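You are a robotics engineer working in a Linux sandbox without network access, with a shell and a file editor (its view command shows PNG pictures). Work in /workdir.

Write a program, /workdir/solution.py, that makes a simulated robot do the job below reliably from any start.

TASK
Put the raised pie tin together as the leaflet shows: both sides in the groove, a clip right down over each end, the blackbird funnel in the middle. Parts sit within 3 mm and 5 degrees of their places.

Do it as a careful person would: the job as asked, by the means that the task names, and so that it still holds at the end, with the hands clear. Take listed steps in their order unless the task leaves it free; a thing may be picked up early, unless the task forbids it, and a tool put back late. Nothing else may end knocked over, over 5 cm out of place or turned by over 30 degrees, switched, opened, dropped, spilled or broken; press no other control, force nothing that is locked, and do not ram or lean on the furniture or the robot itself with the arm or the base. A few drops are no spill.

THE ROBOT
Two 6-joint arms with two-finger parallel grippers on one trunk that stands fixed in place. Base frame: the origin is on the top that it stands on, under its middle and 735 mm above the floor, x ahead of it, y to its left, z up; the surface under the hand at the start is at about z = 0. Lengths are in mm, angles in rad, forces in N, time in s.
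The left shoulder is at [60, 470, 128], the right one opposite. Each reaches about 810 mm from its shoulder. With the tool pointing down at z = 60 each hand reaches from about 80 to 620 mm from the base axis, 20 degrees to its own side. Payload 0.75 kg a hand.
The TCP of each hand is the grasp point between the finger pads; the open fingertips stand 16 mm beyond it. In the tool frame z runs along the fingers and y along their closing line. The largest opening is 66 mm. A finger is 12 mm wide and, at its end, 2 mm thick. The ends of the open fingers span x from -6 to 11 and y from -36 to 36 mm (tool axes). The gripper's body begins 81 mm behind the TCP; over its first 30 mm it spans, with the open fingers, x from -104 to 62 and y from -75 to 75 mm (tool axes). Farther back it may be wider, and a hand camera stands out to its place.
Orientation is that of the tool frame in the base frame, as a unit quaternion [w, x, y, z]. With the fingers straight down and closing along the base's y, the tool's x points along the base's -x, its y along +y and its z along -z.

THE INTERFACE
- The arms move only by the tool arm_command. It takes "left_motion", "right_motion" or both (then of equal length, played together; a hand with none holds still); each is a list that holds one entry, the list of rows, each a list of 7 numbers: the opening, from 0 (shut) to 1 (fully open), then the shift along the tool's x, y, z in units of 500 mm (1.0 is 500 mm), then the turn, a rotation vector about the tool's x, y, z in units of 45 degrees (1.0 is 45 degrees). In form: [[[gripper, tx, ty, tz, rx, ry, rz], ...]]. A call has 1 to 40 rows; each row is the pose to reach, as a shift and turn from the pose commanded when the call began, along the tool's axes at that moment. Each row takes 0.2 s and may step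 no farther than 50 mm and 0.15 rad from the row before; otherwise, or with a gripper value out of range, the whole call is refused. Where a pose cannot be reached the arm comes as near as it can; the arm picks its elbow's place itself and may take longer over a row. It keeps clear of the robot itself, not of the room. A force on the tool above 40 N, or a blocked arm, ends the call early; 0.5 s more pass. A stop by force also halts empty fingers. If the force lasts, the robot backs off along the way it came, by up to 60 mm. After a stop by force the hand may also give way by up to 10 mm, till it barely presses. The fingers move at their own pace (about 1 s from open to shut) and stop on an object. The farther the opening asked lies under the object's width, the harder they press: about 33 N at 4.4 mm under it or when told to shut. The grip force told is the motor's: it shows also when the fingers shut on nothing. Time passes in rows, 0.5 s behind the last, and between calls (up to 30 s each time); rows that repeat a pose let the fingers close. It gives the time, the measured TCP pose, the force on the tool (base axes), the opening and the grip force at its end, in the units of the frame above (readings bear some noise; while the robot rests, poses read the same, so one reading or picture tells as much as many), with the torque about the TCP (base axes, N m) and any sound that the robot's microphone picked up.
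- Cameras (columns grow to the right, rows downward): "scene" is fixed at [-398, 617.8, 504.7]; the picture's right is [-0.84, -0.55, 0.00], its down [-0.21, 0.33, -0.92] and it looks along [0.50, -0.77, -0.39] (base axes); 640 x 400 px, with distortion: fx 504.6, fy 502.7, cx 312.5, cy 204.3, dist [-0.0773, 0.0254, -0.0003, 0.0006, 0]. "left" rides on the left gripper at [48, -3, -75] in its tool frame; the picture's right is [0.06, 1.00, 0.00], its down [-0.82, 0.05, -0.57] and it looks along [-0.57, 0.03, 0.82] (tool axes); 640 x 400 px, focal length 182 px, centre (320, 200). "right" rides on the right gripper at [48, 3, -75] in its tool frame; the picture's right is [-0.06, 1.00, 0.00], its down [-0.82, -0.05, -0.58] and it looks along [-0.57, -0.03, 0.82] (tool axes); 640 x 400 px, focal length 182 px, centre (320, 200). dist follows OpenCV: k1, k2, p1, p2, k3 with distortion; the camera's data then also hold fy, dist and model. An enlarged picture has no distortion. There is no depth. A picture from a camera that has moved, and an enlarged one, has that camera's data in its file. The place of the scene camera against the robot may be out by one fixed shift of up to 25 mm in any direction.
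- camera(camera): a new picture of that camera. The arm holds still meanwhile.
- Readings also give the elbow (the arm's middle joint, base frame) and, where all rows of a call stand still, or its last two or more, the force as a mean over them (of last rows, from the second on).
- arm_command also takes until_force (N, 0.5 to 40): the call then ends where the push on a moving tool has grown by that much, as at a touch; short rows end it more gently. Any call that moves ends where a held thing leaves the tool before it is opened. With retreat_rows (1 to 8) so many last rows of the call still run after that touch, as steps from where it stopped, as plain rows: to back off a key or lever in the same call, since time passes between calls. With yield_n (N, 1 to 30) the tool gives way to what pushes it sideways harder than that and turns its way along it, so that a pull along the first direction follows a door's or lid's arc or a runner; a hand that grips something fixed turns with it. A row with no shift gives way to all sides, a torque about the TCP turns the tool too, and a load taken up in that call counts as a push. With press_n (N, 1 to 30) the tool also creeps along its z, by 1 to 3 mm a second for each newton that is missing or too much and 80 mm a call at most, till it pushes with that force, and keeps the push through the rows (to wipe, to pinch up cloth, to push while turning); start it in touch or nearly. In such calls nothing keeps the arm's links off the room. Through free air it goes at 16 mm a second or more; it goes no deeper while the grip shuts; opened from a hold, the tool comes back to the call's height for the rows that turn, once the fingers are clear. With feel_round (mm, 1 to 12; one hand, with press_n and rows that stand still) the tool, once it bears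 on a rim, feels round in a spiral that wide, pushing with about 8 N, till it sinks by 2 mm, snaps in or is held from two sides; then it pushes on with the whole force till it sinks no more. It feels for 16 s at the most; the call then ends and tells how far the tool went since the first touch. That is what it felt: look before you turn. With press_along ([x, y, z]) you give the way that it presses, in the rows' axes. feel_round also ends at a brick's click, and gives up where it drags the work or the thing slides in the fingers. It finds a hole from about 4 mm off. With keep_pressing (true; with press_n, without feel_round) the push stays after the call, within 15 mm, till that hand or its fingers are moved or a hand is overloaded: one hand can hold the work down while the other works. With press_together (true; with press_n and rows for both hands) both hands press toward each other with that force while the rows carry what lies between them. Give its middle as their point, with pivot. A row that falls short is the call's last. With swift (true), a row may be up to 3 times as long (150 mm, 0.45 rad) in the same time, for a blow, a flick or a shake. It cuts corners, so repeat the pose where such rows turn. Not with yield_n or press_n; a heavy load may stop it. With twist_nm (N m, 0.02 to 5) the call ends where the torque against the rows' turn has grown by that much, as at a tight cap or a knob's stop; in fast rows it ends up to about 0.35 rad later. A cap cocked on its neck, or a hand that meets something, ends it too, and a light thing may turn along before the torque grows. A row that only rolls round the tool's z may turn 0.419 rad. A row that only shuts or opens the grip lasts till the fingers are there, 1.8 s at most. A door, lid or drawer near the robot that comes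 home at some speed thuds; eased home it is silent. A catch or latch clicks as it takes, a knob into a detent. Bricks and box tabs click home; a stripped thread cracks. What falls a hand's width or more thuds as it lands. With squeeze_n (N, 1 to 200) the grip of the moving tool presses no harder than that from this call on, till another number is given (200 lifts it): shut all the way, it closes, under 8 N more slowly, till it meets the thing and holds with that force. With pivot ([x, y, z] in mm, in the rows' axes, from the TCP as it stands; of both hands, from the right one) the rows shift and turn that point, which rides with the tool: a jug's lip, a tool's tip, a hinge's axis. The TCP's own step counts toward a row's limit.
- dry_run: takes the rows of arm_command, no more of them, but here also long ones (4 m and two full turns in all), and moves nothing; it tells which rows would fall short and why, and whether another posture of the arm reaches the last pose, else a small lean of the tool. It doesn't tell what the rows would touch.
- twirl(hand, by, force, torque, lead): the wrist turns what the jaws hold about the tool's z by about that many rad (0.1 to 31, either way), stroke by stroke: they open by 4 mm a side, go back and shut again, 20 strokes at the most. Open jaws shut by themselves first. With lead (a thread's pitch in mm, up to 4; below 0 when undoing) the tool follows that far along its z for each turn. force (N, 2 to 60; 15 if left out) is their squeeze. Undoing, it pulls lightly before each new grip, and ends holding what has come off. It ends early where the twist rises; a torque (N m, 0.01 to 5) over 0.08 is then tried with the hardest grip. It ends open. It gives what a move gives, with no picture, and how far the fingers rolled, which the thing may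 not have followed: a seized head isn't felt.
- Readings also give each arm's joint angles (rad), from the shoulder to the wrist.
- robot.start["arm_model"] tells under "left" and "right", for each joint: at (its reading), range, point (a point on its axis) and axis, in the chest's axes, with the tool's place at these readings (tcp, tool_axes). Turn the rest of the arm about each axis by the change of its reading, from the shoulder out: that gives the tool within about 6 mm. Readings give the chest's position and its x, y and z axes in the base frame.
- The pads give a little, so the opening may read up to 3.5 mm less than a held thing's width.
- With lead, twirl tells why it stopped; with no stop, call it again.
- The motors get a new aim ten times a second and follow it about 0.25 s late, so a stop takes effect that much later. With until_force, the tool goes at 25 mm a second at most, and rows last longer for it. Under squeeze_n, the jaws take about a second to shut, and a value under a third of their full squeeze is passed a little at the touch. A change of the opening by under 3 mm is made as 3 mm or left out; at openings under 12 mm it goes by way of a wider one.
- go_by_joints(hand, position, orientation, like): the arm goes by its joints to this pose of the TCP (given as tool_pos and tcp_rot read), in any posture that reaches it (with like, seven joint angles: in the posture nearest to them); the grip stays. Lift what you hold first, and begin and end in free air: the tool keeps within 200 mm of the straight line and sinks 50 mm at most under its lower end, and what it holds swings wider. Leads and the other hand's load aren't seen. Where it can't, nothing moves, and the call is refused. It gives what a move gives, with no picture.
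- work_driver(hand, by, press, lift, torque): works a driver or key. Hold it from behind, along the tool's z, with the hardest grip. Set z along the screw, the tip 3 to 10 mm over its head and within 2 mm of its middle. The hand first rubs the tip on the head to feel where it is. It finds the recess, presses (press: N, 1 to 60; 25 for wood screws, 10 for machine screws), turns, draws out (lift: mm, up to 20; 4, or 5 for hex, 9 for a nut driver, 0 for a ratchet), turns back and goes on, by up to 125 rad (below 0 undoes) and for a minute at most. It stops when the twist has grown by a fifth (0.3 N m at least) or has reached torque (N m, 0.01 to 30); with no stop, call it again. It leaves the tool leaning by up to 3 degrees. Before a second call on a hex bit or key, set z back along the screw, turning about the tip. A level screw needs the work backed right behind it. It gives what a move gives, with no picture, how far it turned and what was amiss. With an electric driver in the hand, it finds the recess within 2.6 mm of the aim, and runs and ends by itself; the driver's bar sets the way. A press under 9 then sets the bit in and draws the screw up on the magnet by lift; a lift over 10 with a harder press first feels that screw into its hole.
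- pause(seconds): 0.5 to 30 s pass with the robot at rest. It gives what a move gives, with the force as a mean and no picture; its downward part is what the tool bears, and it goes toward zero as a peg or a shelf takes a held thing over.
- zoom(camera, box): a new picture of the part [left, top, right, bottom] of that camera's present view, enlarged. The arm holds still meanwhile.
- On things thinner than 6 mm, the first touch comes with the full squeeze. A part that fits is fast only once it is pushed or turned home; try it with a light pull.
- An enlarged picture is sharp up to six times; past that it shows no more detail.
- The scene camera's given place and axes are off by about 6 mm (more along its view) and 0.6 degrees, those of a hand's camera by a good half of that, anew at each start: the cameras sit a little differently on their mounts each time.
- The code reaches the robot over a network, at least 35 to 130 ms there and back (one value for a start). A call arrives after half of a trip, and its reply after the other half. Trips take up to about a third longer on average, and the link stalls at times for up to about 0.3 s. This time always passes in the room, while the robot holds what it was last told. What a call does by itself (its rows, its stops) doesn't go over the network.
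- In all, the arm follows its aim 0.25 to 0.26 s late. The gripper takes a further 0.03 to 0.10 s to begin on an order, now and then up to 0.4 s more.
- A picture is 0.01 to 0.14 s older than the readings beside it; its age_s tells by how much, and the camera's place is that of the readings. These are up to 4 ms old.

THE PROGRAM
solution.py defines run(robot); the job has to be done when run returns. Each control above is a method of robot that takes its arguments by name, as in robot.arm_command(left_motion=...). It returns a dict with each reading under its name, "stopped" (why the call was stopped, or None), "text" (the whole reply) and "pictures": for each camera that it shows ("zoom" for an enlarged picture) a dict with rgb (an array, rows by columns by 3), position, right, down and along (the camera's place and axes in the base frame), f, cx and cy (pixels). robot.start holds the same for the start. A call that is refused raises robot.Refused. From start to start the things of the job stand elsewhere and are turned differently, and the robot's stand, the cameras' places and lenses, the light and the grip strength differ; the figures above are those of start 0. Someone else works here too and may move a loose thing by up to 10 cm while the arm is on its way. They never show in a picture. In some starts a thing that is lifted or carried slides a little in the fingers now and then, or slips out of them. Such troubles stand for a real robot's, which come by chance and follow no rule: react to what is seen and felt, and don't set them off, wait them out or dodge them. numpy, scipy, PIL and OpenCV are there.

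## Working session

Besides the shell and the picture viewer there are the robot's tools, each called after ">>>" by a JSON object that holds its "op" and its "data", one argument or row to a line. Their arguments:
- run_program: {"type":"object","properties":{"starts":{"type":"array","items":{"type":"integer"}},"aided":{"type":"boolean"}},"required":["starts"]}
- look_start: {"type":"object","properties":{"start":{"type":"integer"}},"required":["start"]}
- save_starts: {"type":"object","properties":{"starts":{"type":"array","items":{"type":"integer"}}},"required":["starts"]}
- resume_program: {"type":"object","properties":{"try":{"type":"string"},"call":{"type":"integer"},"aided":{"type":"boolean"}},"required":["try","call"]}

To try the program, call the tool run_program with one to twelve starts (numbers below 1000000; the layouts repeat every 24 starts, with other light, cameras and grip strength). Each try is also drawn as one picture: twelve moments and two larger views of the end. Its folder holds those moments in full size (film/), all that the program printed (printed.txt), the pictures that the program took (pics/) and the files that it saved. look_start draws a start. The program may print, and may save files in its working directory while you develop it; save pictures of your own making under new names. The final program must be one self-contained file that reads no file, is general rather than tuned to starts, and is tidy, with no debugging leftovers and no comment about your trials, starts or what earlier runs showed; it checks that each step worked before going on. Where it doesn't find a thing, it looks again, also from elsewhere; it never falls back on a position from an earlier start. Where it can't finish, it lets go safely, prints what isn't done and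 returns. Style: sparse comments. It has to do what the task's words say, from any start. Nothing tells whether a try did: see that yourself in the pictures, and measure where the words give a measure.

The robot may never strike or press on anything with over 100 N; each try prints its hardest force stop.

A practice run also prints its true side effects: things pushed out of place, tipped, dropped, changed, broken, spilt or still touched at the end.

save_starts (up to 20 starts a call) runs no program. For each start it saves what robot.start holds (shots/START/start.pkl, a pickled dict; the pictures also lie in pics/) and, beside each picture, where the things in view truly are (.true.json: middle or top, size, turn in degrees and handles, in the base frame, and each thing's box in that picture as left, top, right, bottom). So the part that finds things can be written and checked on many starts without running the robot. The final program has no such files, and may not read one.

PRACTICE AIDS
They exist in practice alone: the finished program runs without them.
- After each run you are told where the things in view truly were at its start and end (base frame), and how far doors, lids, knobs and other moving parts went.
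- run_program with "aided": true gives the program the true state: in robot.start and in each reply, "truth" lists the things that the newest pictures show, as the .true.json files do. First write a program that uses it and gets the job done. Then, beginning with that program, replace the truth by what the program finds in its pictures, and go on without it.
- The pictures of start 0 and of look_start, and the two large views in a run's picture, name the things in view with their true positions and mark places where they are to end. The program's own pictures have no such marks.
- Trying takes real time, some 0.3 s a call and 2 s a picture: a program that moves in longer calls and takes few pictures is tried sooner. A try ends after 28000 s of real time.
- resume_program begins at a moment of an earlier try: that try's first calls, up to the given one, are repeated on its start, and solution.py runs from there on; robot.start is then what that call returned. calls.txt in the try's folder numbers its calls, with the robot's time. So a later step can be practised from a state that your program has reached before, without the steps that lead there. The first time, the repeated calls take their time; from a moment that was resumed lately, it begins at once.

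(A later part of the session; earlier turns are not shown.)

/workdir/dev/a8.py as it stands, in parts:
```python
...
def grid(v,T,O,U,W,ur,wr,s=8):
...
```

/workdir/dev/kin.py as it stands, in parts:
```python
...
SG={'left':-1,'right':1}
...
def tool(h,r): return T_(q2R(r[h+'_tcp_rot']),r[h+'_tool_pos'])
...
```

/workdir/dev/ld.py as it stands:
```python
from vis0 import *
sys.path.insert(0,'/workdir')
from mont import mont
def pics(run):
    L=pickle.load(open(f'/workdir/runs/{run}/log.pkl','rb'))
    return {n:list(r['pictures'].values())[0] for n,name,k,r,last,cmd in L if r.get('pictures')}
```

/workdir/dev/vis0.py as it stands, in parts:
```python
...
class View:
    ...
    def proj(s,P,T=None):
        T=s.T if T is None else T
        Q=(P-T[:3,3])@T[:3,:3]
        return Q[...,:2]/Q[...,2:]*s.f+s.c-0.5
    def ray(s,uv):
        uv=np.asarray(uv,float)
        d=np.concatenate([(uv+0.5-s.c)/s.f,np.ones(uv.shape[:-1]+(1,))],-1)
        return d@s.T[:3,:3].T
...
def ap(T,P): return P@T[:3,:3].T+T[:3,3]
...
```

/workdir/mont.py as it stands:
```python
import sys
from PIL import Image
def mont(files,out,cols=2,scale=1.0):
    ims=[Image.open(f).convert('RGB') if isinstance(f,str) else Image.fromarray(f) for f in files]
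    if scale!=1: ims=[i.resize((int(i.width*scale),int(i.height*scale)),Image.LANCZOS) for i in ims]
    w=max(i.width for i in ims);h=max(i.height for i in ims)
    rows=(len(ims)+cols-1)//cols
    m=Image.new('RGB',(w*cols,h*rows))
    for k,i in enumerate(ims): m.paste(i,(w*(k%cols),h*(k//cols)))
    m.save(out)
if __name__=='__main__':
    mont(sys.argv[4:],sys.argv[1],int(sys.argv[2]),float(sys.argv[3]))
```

```bash
cd /workdir
cd dev; python3 - <<'E'
from a2 import *
np.set_printoptions(precision=3)
for run in ('007_start17','007_start9'):
  L=pickle.load(open(f'/workdir/runs/{run}/log.pkl','rb'))
  for h in SG:
    X=np.array([np.linalg.inv(tool(h,last))@View(r['pictures'][h]).T for n,name,k,r,last,cmd in L if name=='camera' and k['camera']==h]);print(h,X.mean(0)[:3,3],X.std(0)[:3,3])
B,V=pickle.load(open('v17.pkl','rb'))
v=V['005',8];w=View.__new__(View);w.__dict__=dict(v.__dict__);w.T=np.linalg.inv(v.tool)@v.T
for uv in ((180,400),(447,400)):
    d=w.ray(uv);P=w.T[:3,3]+d*(np.sign(d[1])*33.6-w.T[1,3])/d[1];print('inner',P)
for uv in ((0,385),(640,362),(100,355),(540,338)):
    d=w.ray(uv)
    # plane x = 8 + 0.2*(16-z)
    n=np.array([1,0,.2]);P=w.T[:3,3]+d*((8+3.2)-n@w.T[:3,3])/(n@d);print('outer',P)
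# clip
from a8 import grid
from ld import mont
a,b=V['006',22],V['006',26]
def tri(v1,u1,v2,u2):
    d1,d2=v1.ray(u1),v2.ray(u2);t=np.linalg.lstsq(np.stack([d1,-d2],1),v2.T[:3,3]-v1.T[:3,3],rcond=None)[0]
    return (v1.T[:3,3]+t[0]*d1+v2.T[:3,3]+t[1]*d2)/2
p1,p2=tri(a,(358,165),b,(258,13)),tri(a,(441,160),b,(352,12));print('tips',p1,p2,np.linalg.norm(p1-p2))
Y=p2-p1;Y[2]=0;Y/=np.linalg.norm(Y);O=(p1+p2)/2
g=grid(b,np.eye(4),O,Y,[0,0,1],(-15,15),(-4,72),9)
sc=V['006',3]
Tc=T_(Rz(-64),[124,-118,16]);off=sc.proj(ap(Tc,np.array([-4.5,0,0])))
print(off)
mont([g,cv2.resize(sc.rgb[80:310,255:355],None,fx=3,fy=3,interpolation=cv2.INTER_CUBIC)],'/workdir/pics/a.png',2)
E
```

```text
left [ 48.274  -2.758 -74.128] [0.219 0.34  0.14 ]
right [ 47.815   3.011 -75.098] [0.202 0.252 0.135]
left [ 48.216  -2.636 -73.918] [0.213 0.417 0.219]
right [ 47.734   2.957 -75.151] [0.278 0.282 0.156]
inner [ -4.793 -33.6    -2.07 ]
inner [-6.152 33.6   -6.049]
outer [ 16.418 -51.304 -26.088]
outer [ 17.441  51.607 -31.207]
outer [ 13.256 -43.029 -10.281]
outer [ 14.342  45.426 -15.71 ]
(array([ 4.889, 12.422, 14.936]), array([ 2.752, -1.521,  0.505]))
plate tip 4 [-100.465   -0.165] R 109.2 r 100.5
island top tip 11 [-75.385  -0.164] R 86.7 r 75.4
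island ch tip 9 [-77.585   0.046] R 88.6 r 77.6
wall end 11 [-83.07   -6.911] R 96.7 r 83.4
wall end 11 [-83.069   6.981] R 96.8 r 83.4
wall end in 4 [-79.014  -7.355] R 93.5 r 79.4
wall end in 4 [-78.919   6.746] R 93.1 r 79.2
plate 4 [-20.097 -64.389] R 108.9 r 67.5
wo 11 [-20.647 -51.186] R 96.1 r 55.2
wch 11 [-20.518 -50.027] R 94.9 r 54.1
wch2 9 [-19.717 -48.047] R 92.8 r 51.9
ich 9 [-19.217 -43.574] R 88.4 r 47.6
itop 11 [-19.591 -41.746] R 86.7 r 46.1
ro 17 [ -3.087 -20.037] R 62.8 r 20.3
ri 17 [ -2.864 -17.967] R 60.7 r 18.2
rch 15 [ -1.921 -16.113] R 58.8 r 16.2
ri 17 [ 0.963 17.608] R 60.3 r 17.6
ro 17 [ 1.24  20.189] R 62.9 r 20.2
itop 11 [-1.722 43.515] R 86.2 r 43.5
ich 9 [-0.829 45.597] R 88.3 r 45.6
w 4 [ 1.324 50.078] R 92.8 r 50.1
wch2 9 [-0.357 49.903] R 92.6 r 49.9
wch 11 [-0.787 52.04 ] R 94.7 r 52.0
tips [ 153.846 -175.438   14.08 ] [ 141.649 -181.741   14.985] 13.758989189351016
[326.091 301.442]
```

View /workdir/pics/a.png

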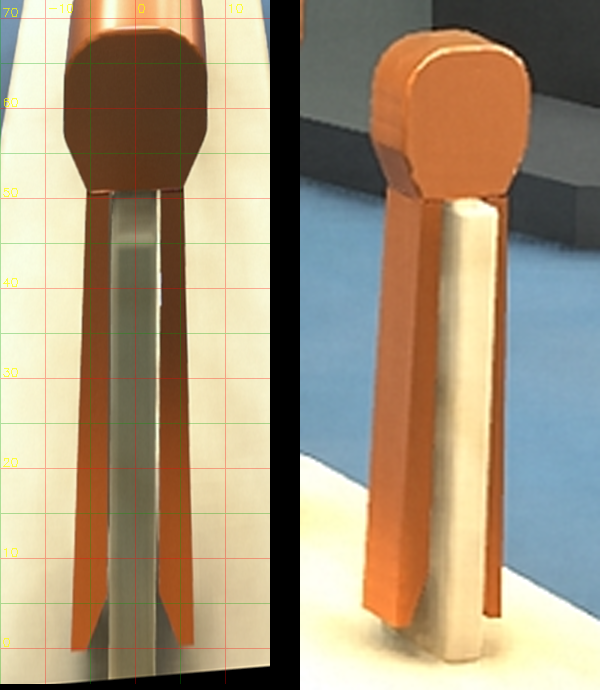

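```bash
cd /workdir; ls; ls dev runs; cat solution.py | head -80
```

```text
dev
lay.py
mont.py
pics
runs
shots
solution.py
start0
dev:
__pycache__
a1.py
a10.py
a2.py
a3.py
a4.py
a5.py
a6.py
a7.py
a8.py
a9.py
cal.pkl
explib.py
kin.py
ld.py
v17.pkl
vis0.py

runs:
002_start1
004_start17
005_start17
006_start17
007_start17
007_start2
007_start9
import sys; sys.path.insert(0,'/workdir/dev')
from kin import *
def run(robot):
    x=X(robot);rng=np.random.default_rng(1)
    th=robot.start['truth']
    b=np.array([t for t in th if t['name']=='pie tin base'][0]['centre'])
    for h in SG: print(h,ik(h,x.pose(h))-qread(h,x.last))
    home={h:ik(h,down([260,-SG[h]*430,250],SG[h]*11)) for h in SG}
    for h in SG: gojoint(x,h,home[h])
    for h in SG:
        n=0
        while n<14:
            az=np.degrees(np.arctan2(*(b-SH[h])[1::-1]))
            R=Rz(az)@Ry(rng.uniform(-35,5))@Rx(rng.uniform(-15,15))@Rz(rng.uniform(-100,100))@DOWN
            d=R@np.array([rng.uniform(-.25,-.1),rng.uniform(-.4,.4),1]);cam=b-d*rng.uniform(200,290)/-d[2]
            T=T_(R,cam-R@[48,0,-75]);q=ik(h,T)
            if q is None or q[2]<.45 or q[4]>2.1 or q[4]<.4 or T[2,3]<135 or T[0,3]>270 or np.hypot(*T[:2,3])<170 or T[0,3]<130: continue
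            n+=1
            r=gojoint(x,h,q); q1=qread(h,r)
            r=x.call('pause',seconds=1.0)
            print(h,T[:3,3],q,1000*(q-qread(h,r)),'creep',1000*(qread(h,r)-q1),r['stopped'])
            v=View(x.cam(h)['pictures'][h]);uv=v.proj(b)+[0,-10];w=280
            l=np.clip(uv[0]-w/2,0,640-w);t=np.clip(uv[1]-w*.3125,0,400-w*.625)
            x.zoom(h,[l,t,l+w,t+w*.625])
        gojoint(x,h,home[h])
    x.save()
```

```bash
cd /workdir; cat dev/explib.py dev/vis0.py dev/kin.py dev/a2.py dev/ld.py
```

```text
import numpy as np, pickle
from scipy.spatial.transform import Rotation as Rot
np.set_printoptions(precision=2,suppress=True,linewidth=150)
def q2R(q): return Rot.from_quat([q[1],q[2],q[3],q[0]]).as_matrix()
def T_(R,p):
    T=np.eye(4);T[:3,:3]=R;T[:3,3]=p;return T
def Rz(a): return Rot.from_rotvec([0,0,np.radians(a)]).as_matrix()
def Ry(a): return Rot.from_rotvec([0,np.radians(a),0]).as_matrix()
def Rx(a): return Rot.from_rotvec([np.radians(a),0,0]).as_matrix()
DOWN=np.diag([-1.,1,-1])
def down(p,yaw=0,pitch=0,roll=0): return T_(Rz(yaw)@DOWN@Ry(pitch)@Rx(roll),p)
def diff(A,B):
    return B[:3,3]-A[:3,3], np.degrees(Rot.from_matrix(B[:3,:3]@A[:3,:3].T).as_rotvec())
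class X:
    def __init__(s,robot):
        s.r=robot;s.last=dict(robot.start);s.g={'left':1.,'right':1.};s.log=[];s.n=0
        s.cmd={h:s.pose(h) for h in s.g}
    def pose(s,h): return T_(q2R(s.last[h+'_tcp_rot']),s.last[h+'_tool_pos'])
    def call(s,name,**k):
        r=getattr(s.r,name)(**k);s.n+=1
        if 'time_s' in r and 'left_tool_pos' in r: s.last=r
        s.log.append((s.n,name,k,{a:b for a,b in r.items()},{a:b for a,b in s.last.items() if a!='pictures'},{h:s.cmd[h].copy() for h in s.cmd}))
        return r
    def rel(s,h,D,g=None,step=35,hold=0,**k):
        if g is not None: s.g[h]=g
        t=D[:3,3];w=Rot.from_matrix(D[:3,:3]).as_rotvec()
        n=int(max(1,np.ceil(np.linalg.norm(t)/step),np.ceil(np.linalg.norm(w)/0.13)))
        rows=[[s.g[h],*(t*i/n/500),*(w*i/n/(np.pi/4))] for i in list(range(1,n+1))+[n]*hold]
        s.cmd[h]=s.cmd[h]@D
        return s.call('arm_command',**{h+'_motion':[[[float(v) for v in r] for r in rows]]},**k)
    def go(s,h,T,**k):
        r=s.rel(h,np.linalg.inv(s.cmd[h])@T,**k)
        print(s.n,h,'go',T[:3,3],'err',*diff(s.cmd[h],s.pose(h)),'F',s.last[h+'_contact_force'],'t',s.last['time_s'],r['stopped'],list(r.get('pictures',{})))
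        return r
    def cam(s,h): return s.call('camera',camera=h)
    def zoom(s,h,b): return s.call('zoom',camera=h,box=[int(v) for v in b])
    def save(s): pickle.dump(s.log,open('log.pkl','wb'))
import sys; sys.path.insert(0,'/workdir/dev')
from explib import *
import cv2
from scipy.ndimage import map_coordinates, gaussian_filter1d
class View:
    def __init__(s,p):
        s.rgb=p['rgb'];s.f=p['f'];s.c=np.array([p['cx'],p['cy']])
        R=np.stack([p['right'],p['down'],p['along']],1);u,_,v=np.linalg.svd(R)
        s.T=T_(u@v,p['position']);s.h,s.w=s.rgb.shape[:2]
        a=s.rgb[::4,::4].reshape(-1,3).astype(float)
        m=(a[:,2]>1.15*a[:,0])&(a[:,1]>1.05*a[:,0])&(a[:,2]>50)&(a[:,2]>a[:,1]*.97)
        s.table=np.median(a[m],0) if m.sum()>50 else np.array([80,100,120.])
    def proj(s,P,T=None):
        T=s.T if T is None else T
        Q=(P-T[:3,3])@T[:3,:3]
        return Q[...,:2]/Q[...,2:]*s.f+s.c-0.5
    def ray(s,uv):
        uv=np.asarray(uv,float)
        d=np.concatenate([(uv+0.5-s.c)/s.f,np.ones(uv.shape[:-1]+(1,))],-1)
        return d@s.T[:3,:3].T
    def onz(s,uv,z):
        d=s.ray(uv);return s.T[:3,3]+d*((z-s.T[2,3])/d[...,2:])
def ap(T,P): return P@T[:3,:3].T+T[:3,3]
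def ex(x): return T_(Rot.from_rotvec(x[3:]).as_matrix(),x[:3])
def oval(R=109.17,c=42.67,z=3,n=60):
    a=np.arccos(c/R)*np.linspace(-0.97,0.97,n)
    P=np.stack([R*np.sin(a),R*np.cos(a)-c,z+0*a],1);N=np.stack([np.sin(a),np.cos(a),0*a],1)
    f=np.array([-1,-1,1])
    P=np.vstack([P,P*f]);N=np.vstack([N,N*f])
    return P,np.cross([0,0,1],N),N
def fit_base(views,T,R=109.17,c=42.67,z=2.5,ranges=(25,12,6,3,3)):
    P,Tg,N=oval(R,c,z)
    for rg in ranges:
        obs=[]
        for v in views:
            k=np.sqrt(v.f/181.5)
            uv=v.proj(ap(T,P));t=v.proj(ap(T,P+Tg*.1))-uv;t/=np.linalg.norm(t,axis=1)[:,None]
            n=np.stack([t[:,1],-t[:,0]],1);n*=np.sign(((v.proj(ap(T,P+N*.1))-uv)*n).sum(1))[:,None]
            s=np.arange(-rg*k-2,rg*k+2.01,.25)
            pts=uv[:,None]+s[None,:,None]*n[:,None]
            im=v.rgb.astype(np.float32)
            prof=np.stack([map_coordinates(im[...,ch],[pts[...,1],pts[...,0]],order=1,mode='nearest') for ch in range(3)],-1)
            g=-gaussian_filter1d(prof[...,0],2.5,order=1,axis=1)*4
            out=np.roll(prof,-12,1);out=out/v.table;blue=out[...,0]/(out[...,2]+.01)
            g*=(blue<1.13)&(out[...,2]>.45)
            i=g.argmax(1).clip(1,len(s)-2);r=np.arange(len(i))
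            a,b,c_=g[r,i-1],g[r,i],g[r,i+1]
            off=s[i]+0.25*np.clip((a-c_)/(2*(a-2*b+c_)-1e-9),-1,1)
            q=uv+off[:,None]*n
            ok=(b>8)&(q>2).all(1)&(q<[v.w-3,v.h-3]).all(1)&(uv>0).all(1)&(uv<[v.w,v.h]).all(1)
            obs.append((v,P[ok],q[ok],n[ok]))
        def res(x): return np.concatenate([((v.proj(ap(T@ex(x),p))-q)*n).sum(1) for v,p,q,n in obs])
        from scipy.optimize import least_squares
        sol=least_squares(res,np.zeros(6),loss='cauchy',f_scale=max(.3,rg/8),x_scale=[1,1,1,.01,.01,.01])
        r=res(sol.x);T=T@ex(sol.x)
    return T,r,obs
from vis0 import *
SG={'left':-1,'right':1}
SH={'left':np.array([60,470,128.]),'right':np.array([60,-470,128.])}
L1,L2,L3,BEND=np.hypot(300,60),300.,200.,np.arctan2(60,300)
LO=np.array([-3.054,-1.815,0.035,-3.054,-1.833,-3.054]);HI=np.array([3.054,1.222,3.107,3.054,2.199,3.054])
def rz(a): c,s=np.cos(a),np.sin(a);return np.array([[c,-s,0],[s,c,0],[0,0,1]])
def ry(a): c,s=np.cos(a),np.sin(a);return np.array([[c,0,s],[0,1,0],[-s,0,c]])
def fk(h,q):
    A=rz(q[0]);B=A@ry(q[1]+q[2]);R=B@rz(q[3])@ry(q[4])@rz(q[5])
    return T_(R,SH[h]+L1*(A@ry(q[1]+BEND))[:,2]+L2*B[:,2]+L3*R[:,2])
def ik(h,T):
    w=T[:3,3]-L3*T[:3,2]-SH[h];r=np.hypot(*w[:2]);d=np.linalg.norm(w)
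    if d>L1+L2-.1: return None
    a=np.arctan2(r,w[2]);q2=a-np.arccos((L1**2+d*d-L2**2)/(2*L1*d))-BEND
    f=a+np.arccos((L2**2+d*d-L1**2)/(2*L2*d));q1=np.arctan2(w[1],w[0])
    M=(rz(q1)@ry(f)).T@T[:3,:3]
    return np.array([q1,q2,f-q2,np.arctan2(M[1,2],M[0,2]),np.arccos(M[2,2]),np.arctan2(M[2,1],-M[2,0])])
def qread(h,r): 
    q=np.array(r[h+'_joint angles'])[[0,1,3,4,5,6]];q[[0,3,5]]*=SG[h];return q
def tool(h,r): return T_(q2R(r[h+'_tcp_rot']),r[h+'_tool_pos'])
def gojoint(x,h,q1,step=0.09,hold=0,**k):
    q0=ik(h,x.cmd[h]);n=int(np.ceil(max(abs(q1-q0).max()/step,np.linalg.norm(fk(h,q1)[:3,3]-x.cmd[h][:3,3])/30,1)))
    while True:
        Ts=[fk(h,q0+(q1-q0)*i/n) for i in range(n+1)]
        if all(np.linalg.norm(diff(a,b)[0])<45 and np.linalg.norm(diff(a,b)[1])<8 for a,b in zip(Ts,Ts[1:])): break
        n+=1
    Ts=Ts[1:]+[Ts[-1]]*hold
    while Ts:
        I=np.linalg.inv(x.cmd[h]);part,Ts=Ts[:15],Ts[15:]
        rows=[[x.g[h],*((I@T)[:3,3]/500),*(Rot.from_matrix((I@T)[:3,:3]).as_rotvec()/(np.pi/4))] for T in part]
        x.cmd[h]=part[-1]
        r=x.call('arm_command',**{h+'_motion':[[[float(v) for v in r] for r in rows]]},**k)
    return r
from kin import *
from scipy.optimize import least_squares
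def grav(h,q):
    # unit gravity torques about each joint from point masses: elbow, wrist, hand
    A=rz(q[0]);B=A@ry(q[1]+q[2]);C=B@rz(q[3]);R=C@ry(q[4])@rz(q[5])
    e=L1*(A@ry(q[1]+BEND))[:,2];w=e+L2*B[:,2]
    ax=[np.array([0,0,1.]),A[:,1],A[:,1],B[:,2],C[:,1],R[:,2]];o=[e*0,e*0,e,w,w,w]
    out=[]
    for P,n in ((e,2),(w,3),(w+100*R[:,2],6),(w+100*R[:,2]-50*R[:,0],6)):
        out.append([np.cross(P-o[j],[0,0,-1.])@ax[j]/1000 if j<n else 0 for j in range(6)])
    return np.array(out).T
if __name__=='__main__':
  for run in ('007_start17','007_start9','007_start2'):
    L=pickle.load(open(f'/workdir/runs/{run}/log.pkl','rb'))
    st=pickle.load(open(f'/workdir/shots/{run.split("start")[1]}/start.pkl','rb'))
    for h in SG:
        T0=tool(h,st);D=[];prev=None
        for i,(n,name,k,r,last,cmd) in enumerate(L):
            if name=='camera' and k['camera']==h:
                D.append((cmd[h],ik(h,tool(h,last)),last))
        Tc=[d[0] for d in D];qm=np.array([d[1] for d in D]);qc=np.array([ik(h,T) for T in Tc])
        s=np.sign(np.diff(qc,axis=0))*(abs(np.diff(qc,axis=0))>.03);G=np.array([grav(h,q) for q in qm])[1:]
        def res(x):
            E=T0@ex(x[:6])@np.linalg.inv(T0)
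            e=np.array([ik(h,E@T) for T in Tc])[1:]-qm[1:]
            g=G@np.array([.7,.7,.6,.3])
            return ((e-s*x[6:12]-g*x[12:18])*abs(s)).ravel()*1000
        sol=least_squares(lambda x:np.r_[res(x),x[12:18]*3],np.zeros(18),loss='soft_l1',x_scale=[1]*3+[.003]*15)
        x=sol.x;Ti=T0@ex(x[:6])
        print(run,h,'cmd0-read',diff(T0,Ti)[0],'vs DOWN',diff(down([0,0,0]),Ti)[1],'\n   band',1000*x[6:12],'sag',1000*x[12:],'rms',res(x).reshape(-1,6).std(0))
        dq=np.array([qread(h,d[2])-d[1] for d in D]);print('   ik-vs-read',1000*dq.mean(0),1000*dq.std(0))
from vis0 import *
sys.path.insert(0,'/workdir')
from mont import mont
def pics(run):
    L=pickle.load(open(f'/workdir/runs/{run}/log.pkl','rb'))
    return {n:list(r['pictures'].values())[0] for n,name,k,r,last,cmd in L if r.get('pictures')}
```

View /workdir/start0/pics/000_scene.png

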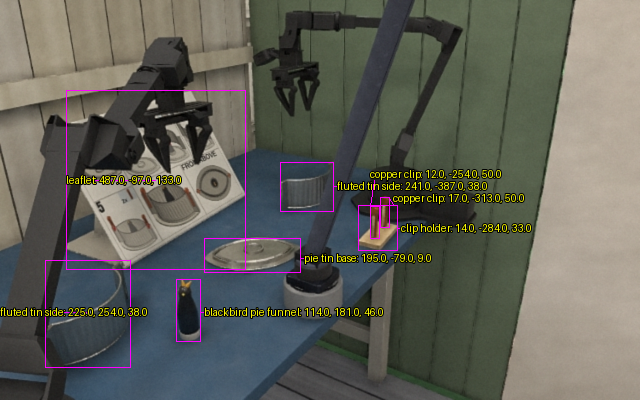

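```bash
cd /workdir; ls runs/004_start17 runs/005_start17 runs/006_start17 | head -40; ls runs/004_start17/pics | head -80; cat mont.py; cat dev/a8.py | head -50; ls pics | head -50
```

```text
runs/004_start17:
calls.txt
film
film.png
pics
printed.txt
solution.py

runs/005_start17:
calls.txt
film
film.png
log.pkl
pics
printed.txt
solution.py

runs/006_start17:
calls.txt
film
film.png
log.pkl
pics
printed.txt
solution.py
000_left.json
000_left.png
000_right.json
000_right.png
000_scene.json
000_scene.png
001_scene.json
001_scene.png
002_zoom.json
002_zoom.png
003_zoom.json
003_zoom.png
004_zoom.json
004_zoom.png
005_zoom.json
005_zoom.png
006_zoom.json
006_zoom.png
007_zoom.json
007_zoom.png
008_zoom.json
008_zoom.png
009_zoom.json
009_zoom.png
import sys
from PIL import Image
def mont(files,out,cols=2,scale=1.0):
    ims=[Image.open(f).convert('RGB') if isinstance(f,str) else Image.fromarray(f) for f in files]
    if scale!=1: ims=[i.resize((int(i.width*scale),int(i.height*scale)),Image.LANCZOS) for i in ims]
    w=max(i.width for i in ims);h=max(i.height for i in ims)
    rows=(len(ims)+cols-1)//cols
    m=Image.new('RGB',(w*cols,h*rows))
    for k,i in enumerate(ims): m.paste(i,(w*(k%cols),h*(k//cols)))
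    m.save(out)
if __name__=='__main__':
    mont(sys.argv[4:],sys.argv[1],int(sys.argv[2]),float(sys.argv[3]))
from a2 import *
from ld import pics,mont
B,V=pickle.load(open('v17.pkl','rb'))
def loc(v,T,z0=4):
    Tn,res,obs=fit_base([v],T,z=z0,ranges=(10,5,3,2,2));return Tn
v=V['006',34];B2=loc(v,B);print(diff(B,B2))
I=np.linalg.inv(B2)
def pr(v,name,uv,z):
    w=View.__new__(View);w.__dict__=dict(v.__dict__);w.T=I@v.T
    P=w.onz(np.array(uv,float),z);print(name,z,P[:2],'R',np.hypot(P[0],abs(P[1])+42.67).round(1),'r',np.hypot(*P[:2]).round(1))
v=V['006',35]
pr(v,'plate tip',(360,162),4);pr(v,'island top tip',(376,311),11);pr(v,'island ch tip',(376,298),9);pr(v,'wall end',(332,270),11);pr(v,'wall end',(412,259),11);pr(v,'wall end in',(335,296),4);pr(v,'wall end in',(413,286),4)
v=V['006',36]
for n,u,z in (('plate',(24,220),4),('wo',(80,220),11),('wch',(86,220),11),('wch2',(99,220),9),('ich',(122,220),9),('itop',(129,220),11),('ro',(250,300),17),('ri',(261,300),17),('rch',(272,300),15),('ri',(452,300),17),('ro',(466,300),17),('itop',(585,262),11),('ich',(594,262),9),('w',(612,262),4),('wch2',(617,262),9),('wch',(631,262),11)): pr(v,n,u,z)
def grid(v,T,O,U,W,ur,wr,s=8):
    a,b=np.meshgrid(np.arange(*ur,1/s),np.arange(wr[1],wr[0],-1/s))
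    uv=v.proj(ap(T,np.array(O)+a[...,None]*np.array(U)+b[...,None]*np.array(W))).astype(np.float32)
    im=cv2.remap(v.rgb,uv[...,0],uv[...,1],cv2.INTER_CUBIC).copy();o=im.copy()
    for x in range(int(np.ceil(ur[0]/5))*5,ur[1],5):
        cv2.line(o,(int((x-ur[0])*s),0),(int((x-ur[0])*s),5000),(255,0,0) if x%10==0 else (0,160,0),1)
        if x%10==0: cv2.putText(im,str(x),(int((x-ur[0])*s)+2,12),0,.4,(255,255,0))
    for y in range(int(np.ceil(wr[0]/5))*5,wr[1],5):
        cv2.line(o,(0,int((wr[1]-y)*s)),(5000,int((wr[1]-y)*s)),(255,0,0) if y%10==0 else (0,160,0),1)
        if y%10==0: cv2.putText(im,str(y),(2,int((wr[1]-y)*s)-2),0,.4,(255,255,0))
    return cv2.addWeighted(im,.7,o,.3,0)
if __name__=='__main__':
    sc=V['006',2];uvt=np.array([[0,0]])
    # scene: shift only
    best=None
    P,Tg,N=oval(z=4);a=sc.rgb/sc.table;m=((a[...,0]>1.12*a[...,2])&(a[...,0]>1.1)).astype(np.float32);m=cv2.GaussianBlur(m,(0,0),1)
    def f(x):
        T=T_(B[:3,:3]@rz(x[3]),B[:3,3]+x[:3]);g=lambda Q:map_coordinates(m,sc.proj(ap(T,Q)).T[::-1],order=1)
        dn=np.where((P@B[:3,:3].T)[:,1:2]>0,[[0,0,-3.5]],[[0,0,0]])
        return -(g(P+dn-1.5*N)-g(P+dn+1.5*N)).sum()
    c=min(([dx,0,dz,0] for dx in range(-40,40,2) for dz in range(-40,40,1)),key=lambda x:f(np.array(x,float)))
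    from scipy.optimize import minimize
    x=minimize(f,np.array(c,float),method='Powell').x;print(x)
    Bs=T_(B[:3,:3]@rz(x[3]),B[:3,3]+x[:3])
    a=grid(sc,Bs,[78,0,0],[0,1,0],[0,0,1],(-30,30),(-12,22),10)
    b=grid(sc,Bs,[0,0,0],[0,1,0],[0,0,1],(-70,0),(-5,29),10)
    Fs=T_(Bs[:3,:3],Bs[:3,3]-B[:3,3]+[158,238,0])
    d=sc.T[:3,3]-Fs[:3,3];d[2]=0;d/=np.linalg.norm(d)
    c=grid(V['006',5],T_(np.eye(3),Fs[:3,3]),[0,0,0],np.cross([0,0,1],d),[0,0,1],(-25,25),(-10,100),6.2)
    from PIL import Image
    im=Image.new('RGB',(1020,682));im.paste(Image.fromarray(a),(0,0));im.paste(Image.fromarray(b),(0,342));im.paste(Image.fromarray(c),(705,0));im.save('/workdir/pics/a.png')
a.png
b.png
m_left0.png
m_left1.png
m_right0.png
m_right1.png
m_scene0.png
m_scene1.png
```

```bash
cd /workdir; python3 mont.py /tmp/m.png 3 0.8 shots/{0,1,2,3}/pics/*left.png shots/{0,1,2,3,8}/pics/*right.png; ls shots/0/pics; cat shots/0/pics/*scene.true.json | head -120 | tr -d ' \n'
```

```text
000_left.json
000_left.png
000_left.true.json
000_right.json
000_right.png
000_right.true.json
000_scene.json
000_scene.png
000_scene.true.json
{"time_s":0.0,"things":[{"name":"pietinbase","centre":[195.0,-79.0,9.0],"size":[201.0,133.0,17.0],"yaw":46.0,"tilt":0,"foot_top_z":[0.0,17.0],"box":[204,238,300,272]},{"name":"flutedtinside","centre":[225.0,254.0,38.0],"size":[204.0,49.0,75.0],"yaw":112.0,"tilt":0,"foot_top_z":[0.0,75.0],"box":[45,260,130,367]},{"name":"flutedtinside","centre":[241.0,-387.0,38.0],"size":[204.0,49.0,75.0],"yaw":82.0,"tilt":0,"foot_top_z":[0.0,75.0],"box":[280,162,333,211]},{"name":"copperclip","centre":[12.0,-254.0,50.0],"size":[9.0,16.0,68.0],"yaw":-85.0,"tilt":0,"foot_top_z":[16.0,84.0],"box":[370,206,379,238]},{"name":"copperclip","centre":[17.0,-313.0,50.0],"size":[9.0,16.0,68.0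],"yaw":-85.0,"tilt":0,"foot_top_z":[16.0,84.0],"box":[380,197,389,227]},{"name":"blackbirdpiefunnel","centre":[114.0,181.0,46.0],"size":[33.0,33.0,92.0],"yaw":-60.0,"tilt":0,"foot_top_z":[0.0,92.0],"box":[176,279,200,341]},{"name":"leaflet","centre":[487.0,-97.0,133.0],"size":[420.0,193.0,265.0],"yaw":-84.0,"tilt":0,"foot_top_z":[0.0,265.0],"box":[66,90,245,269]},{"name":"clipholder","centre":[14.0,-284.0,33.0],"size":[110.0,50.0,66.0],"yaw":-85.0,"tilt":0,"foot_top_z":[0.0,66.0],"box":[358,205,397,250]}]}
```

View /tmp/m.png

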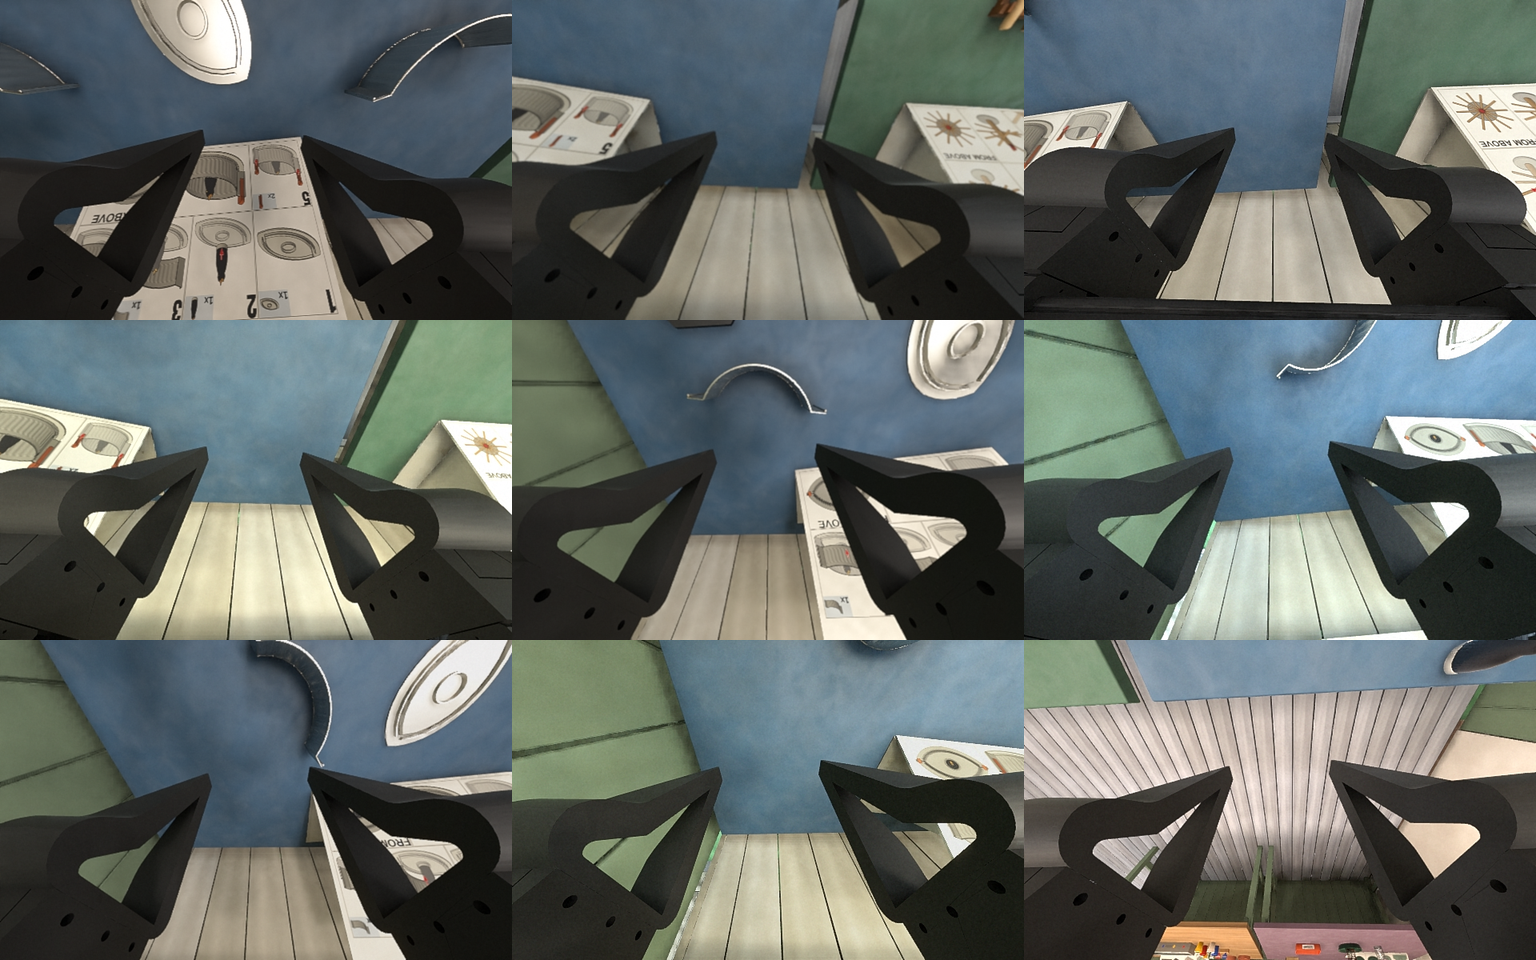

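```bash
cd /workdir; ls runs/005_start17/pics/*.png | xargs -n1 basename | tr '\n' ' '; echo; ls runs/006_start17/pics/*.png | xargs -n1 basename | tr '\n' ' '; python3 mont.py /tmp/m2.png 5 0.5 $(ls runs/006_start17/pics/*.png | head -30)
```

```text
000_left.png 000_right.png 000_scene.png 004_right.png 006_right.png 008_right.png 009_zoom.png 010_zoom.png 011_zoom.png 013_right.png 016_right.png 018_right.png 019_zoom.png 020_zoom.png 021_zoom.png 023_right.png 024_zoom.png 
000_left.png 000_right.png 000_scene.png 002_zoom.png 003_zoom.png 004_zoom.png 005_zoom.png 006_zoom.png 007_zoom.png 010_right.png 011_zoom.png 012_zoom.png 013_zoom.png 015_right.png 016_zoom.png 017_zoom.png 018_zoom.png 022_right.png 023_zoom.png 024_zoom.png 026_right.png 027_zoom.png 028_zoom.png 031_right.png 032_zoom.png 033_zoom.png 036_right.png 037_zoom.png 038_zoom.png 039_zoom.png 040_zoom.png 042_right.png 044_zoom.png 045_zoom.png 046_zoom.png 047_zoom.png 050_left.png 051_zoom.png 052_zoom.png 055_left.png 056_zoom.png 057_zoom.png 
```

```bash
cd /workdir; python3 mont.py /tmp/m2.png 6 0.45 $(ls runs/006_start17/pics/*.png | tail -42); python3 mont.py /tmp/m3.png 4 0.6 $(ls runs/005_start17/pics/*.png | tail -14)
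```

```text
(no output)
```

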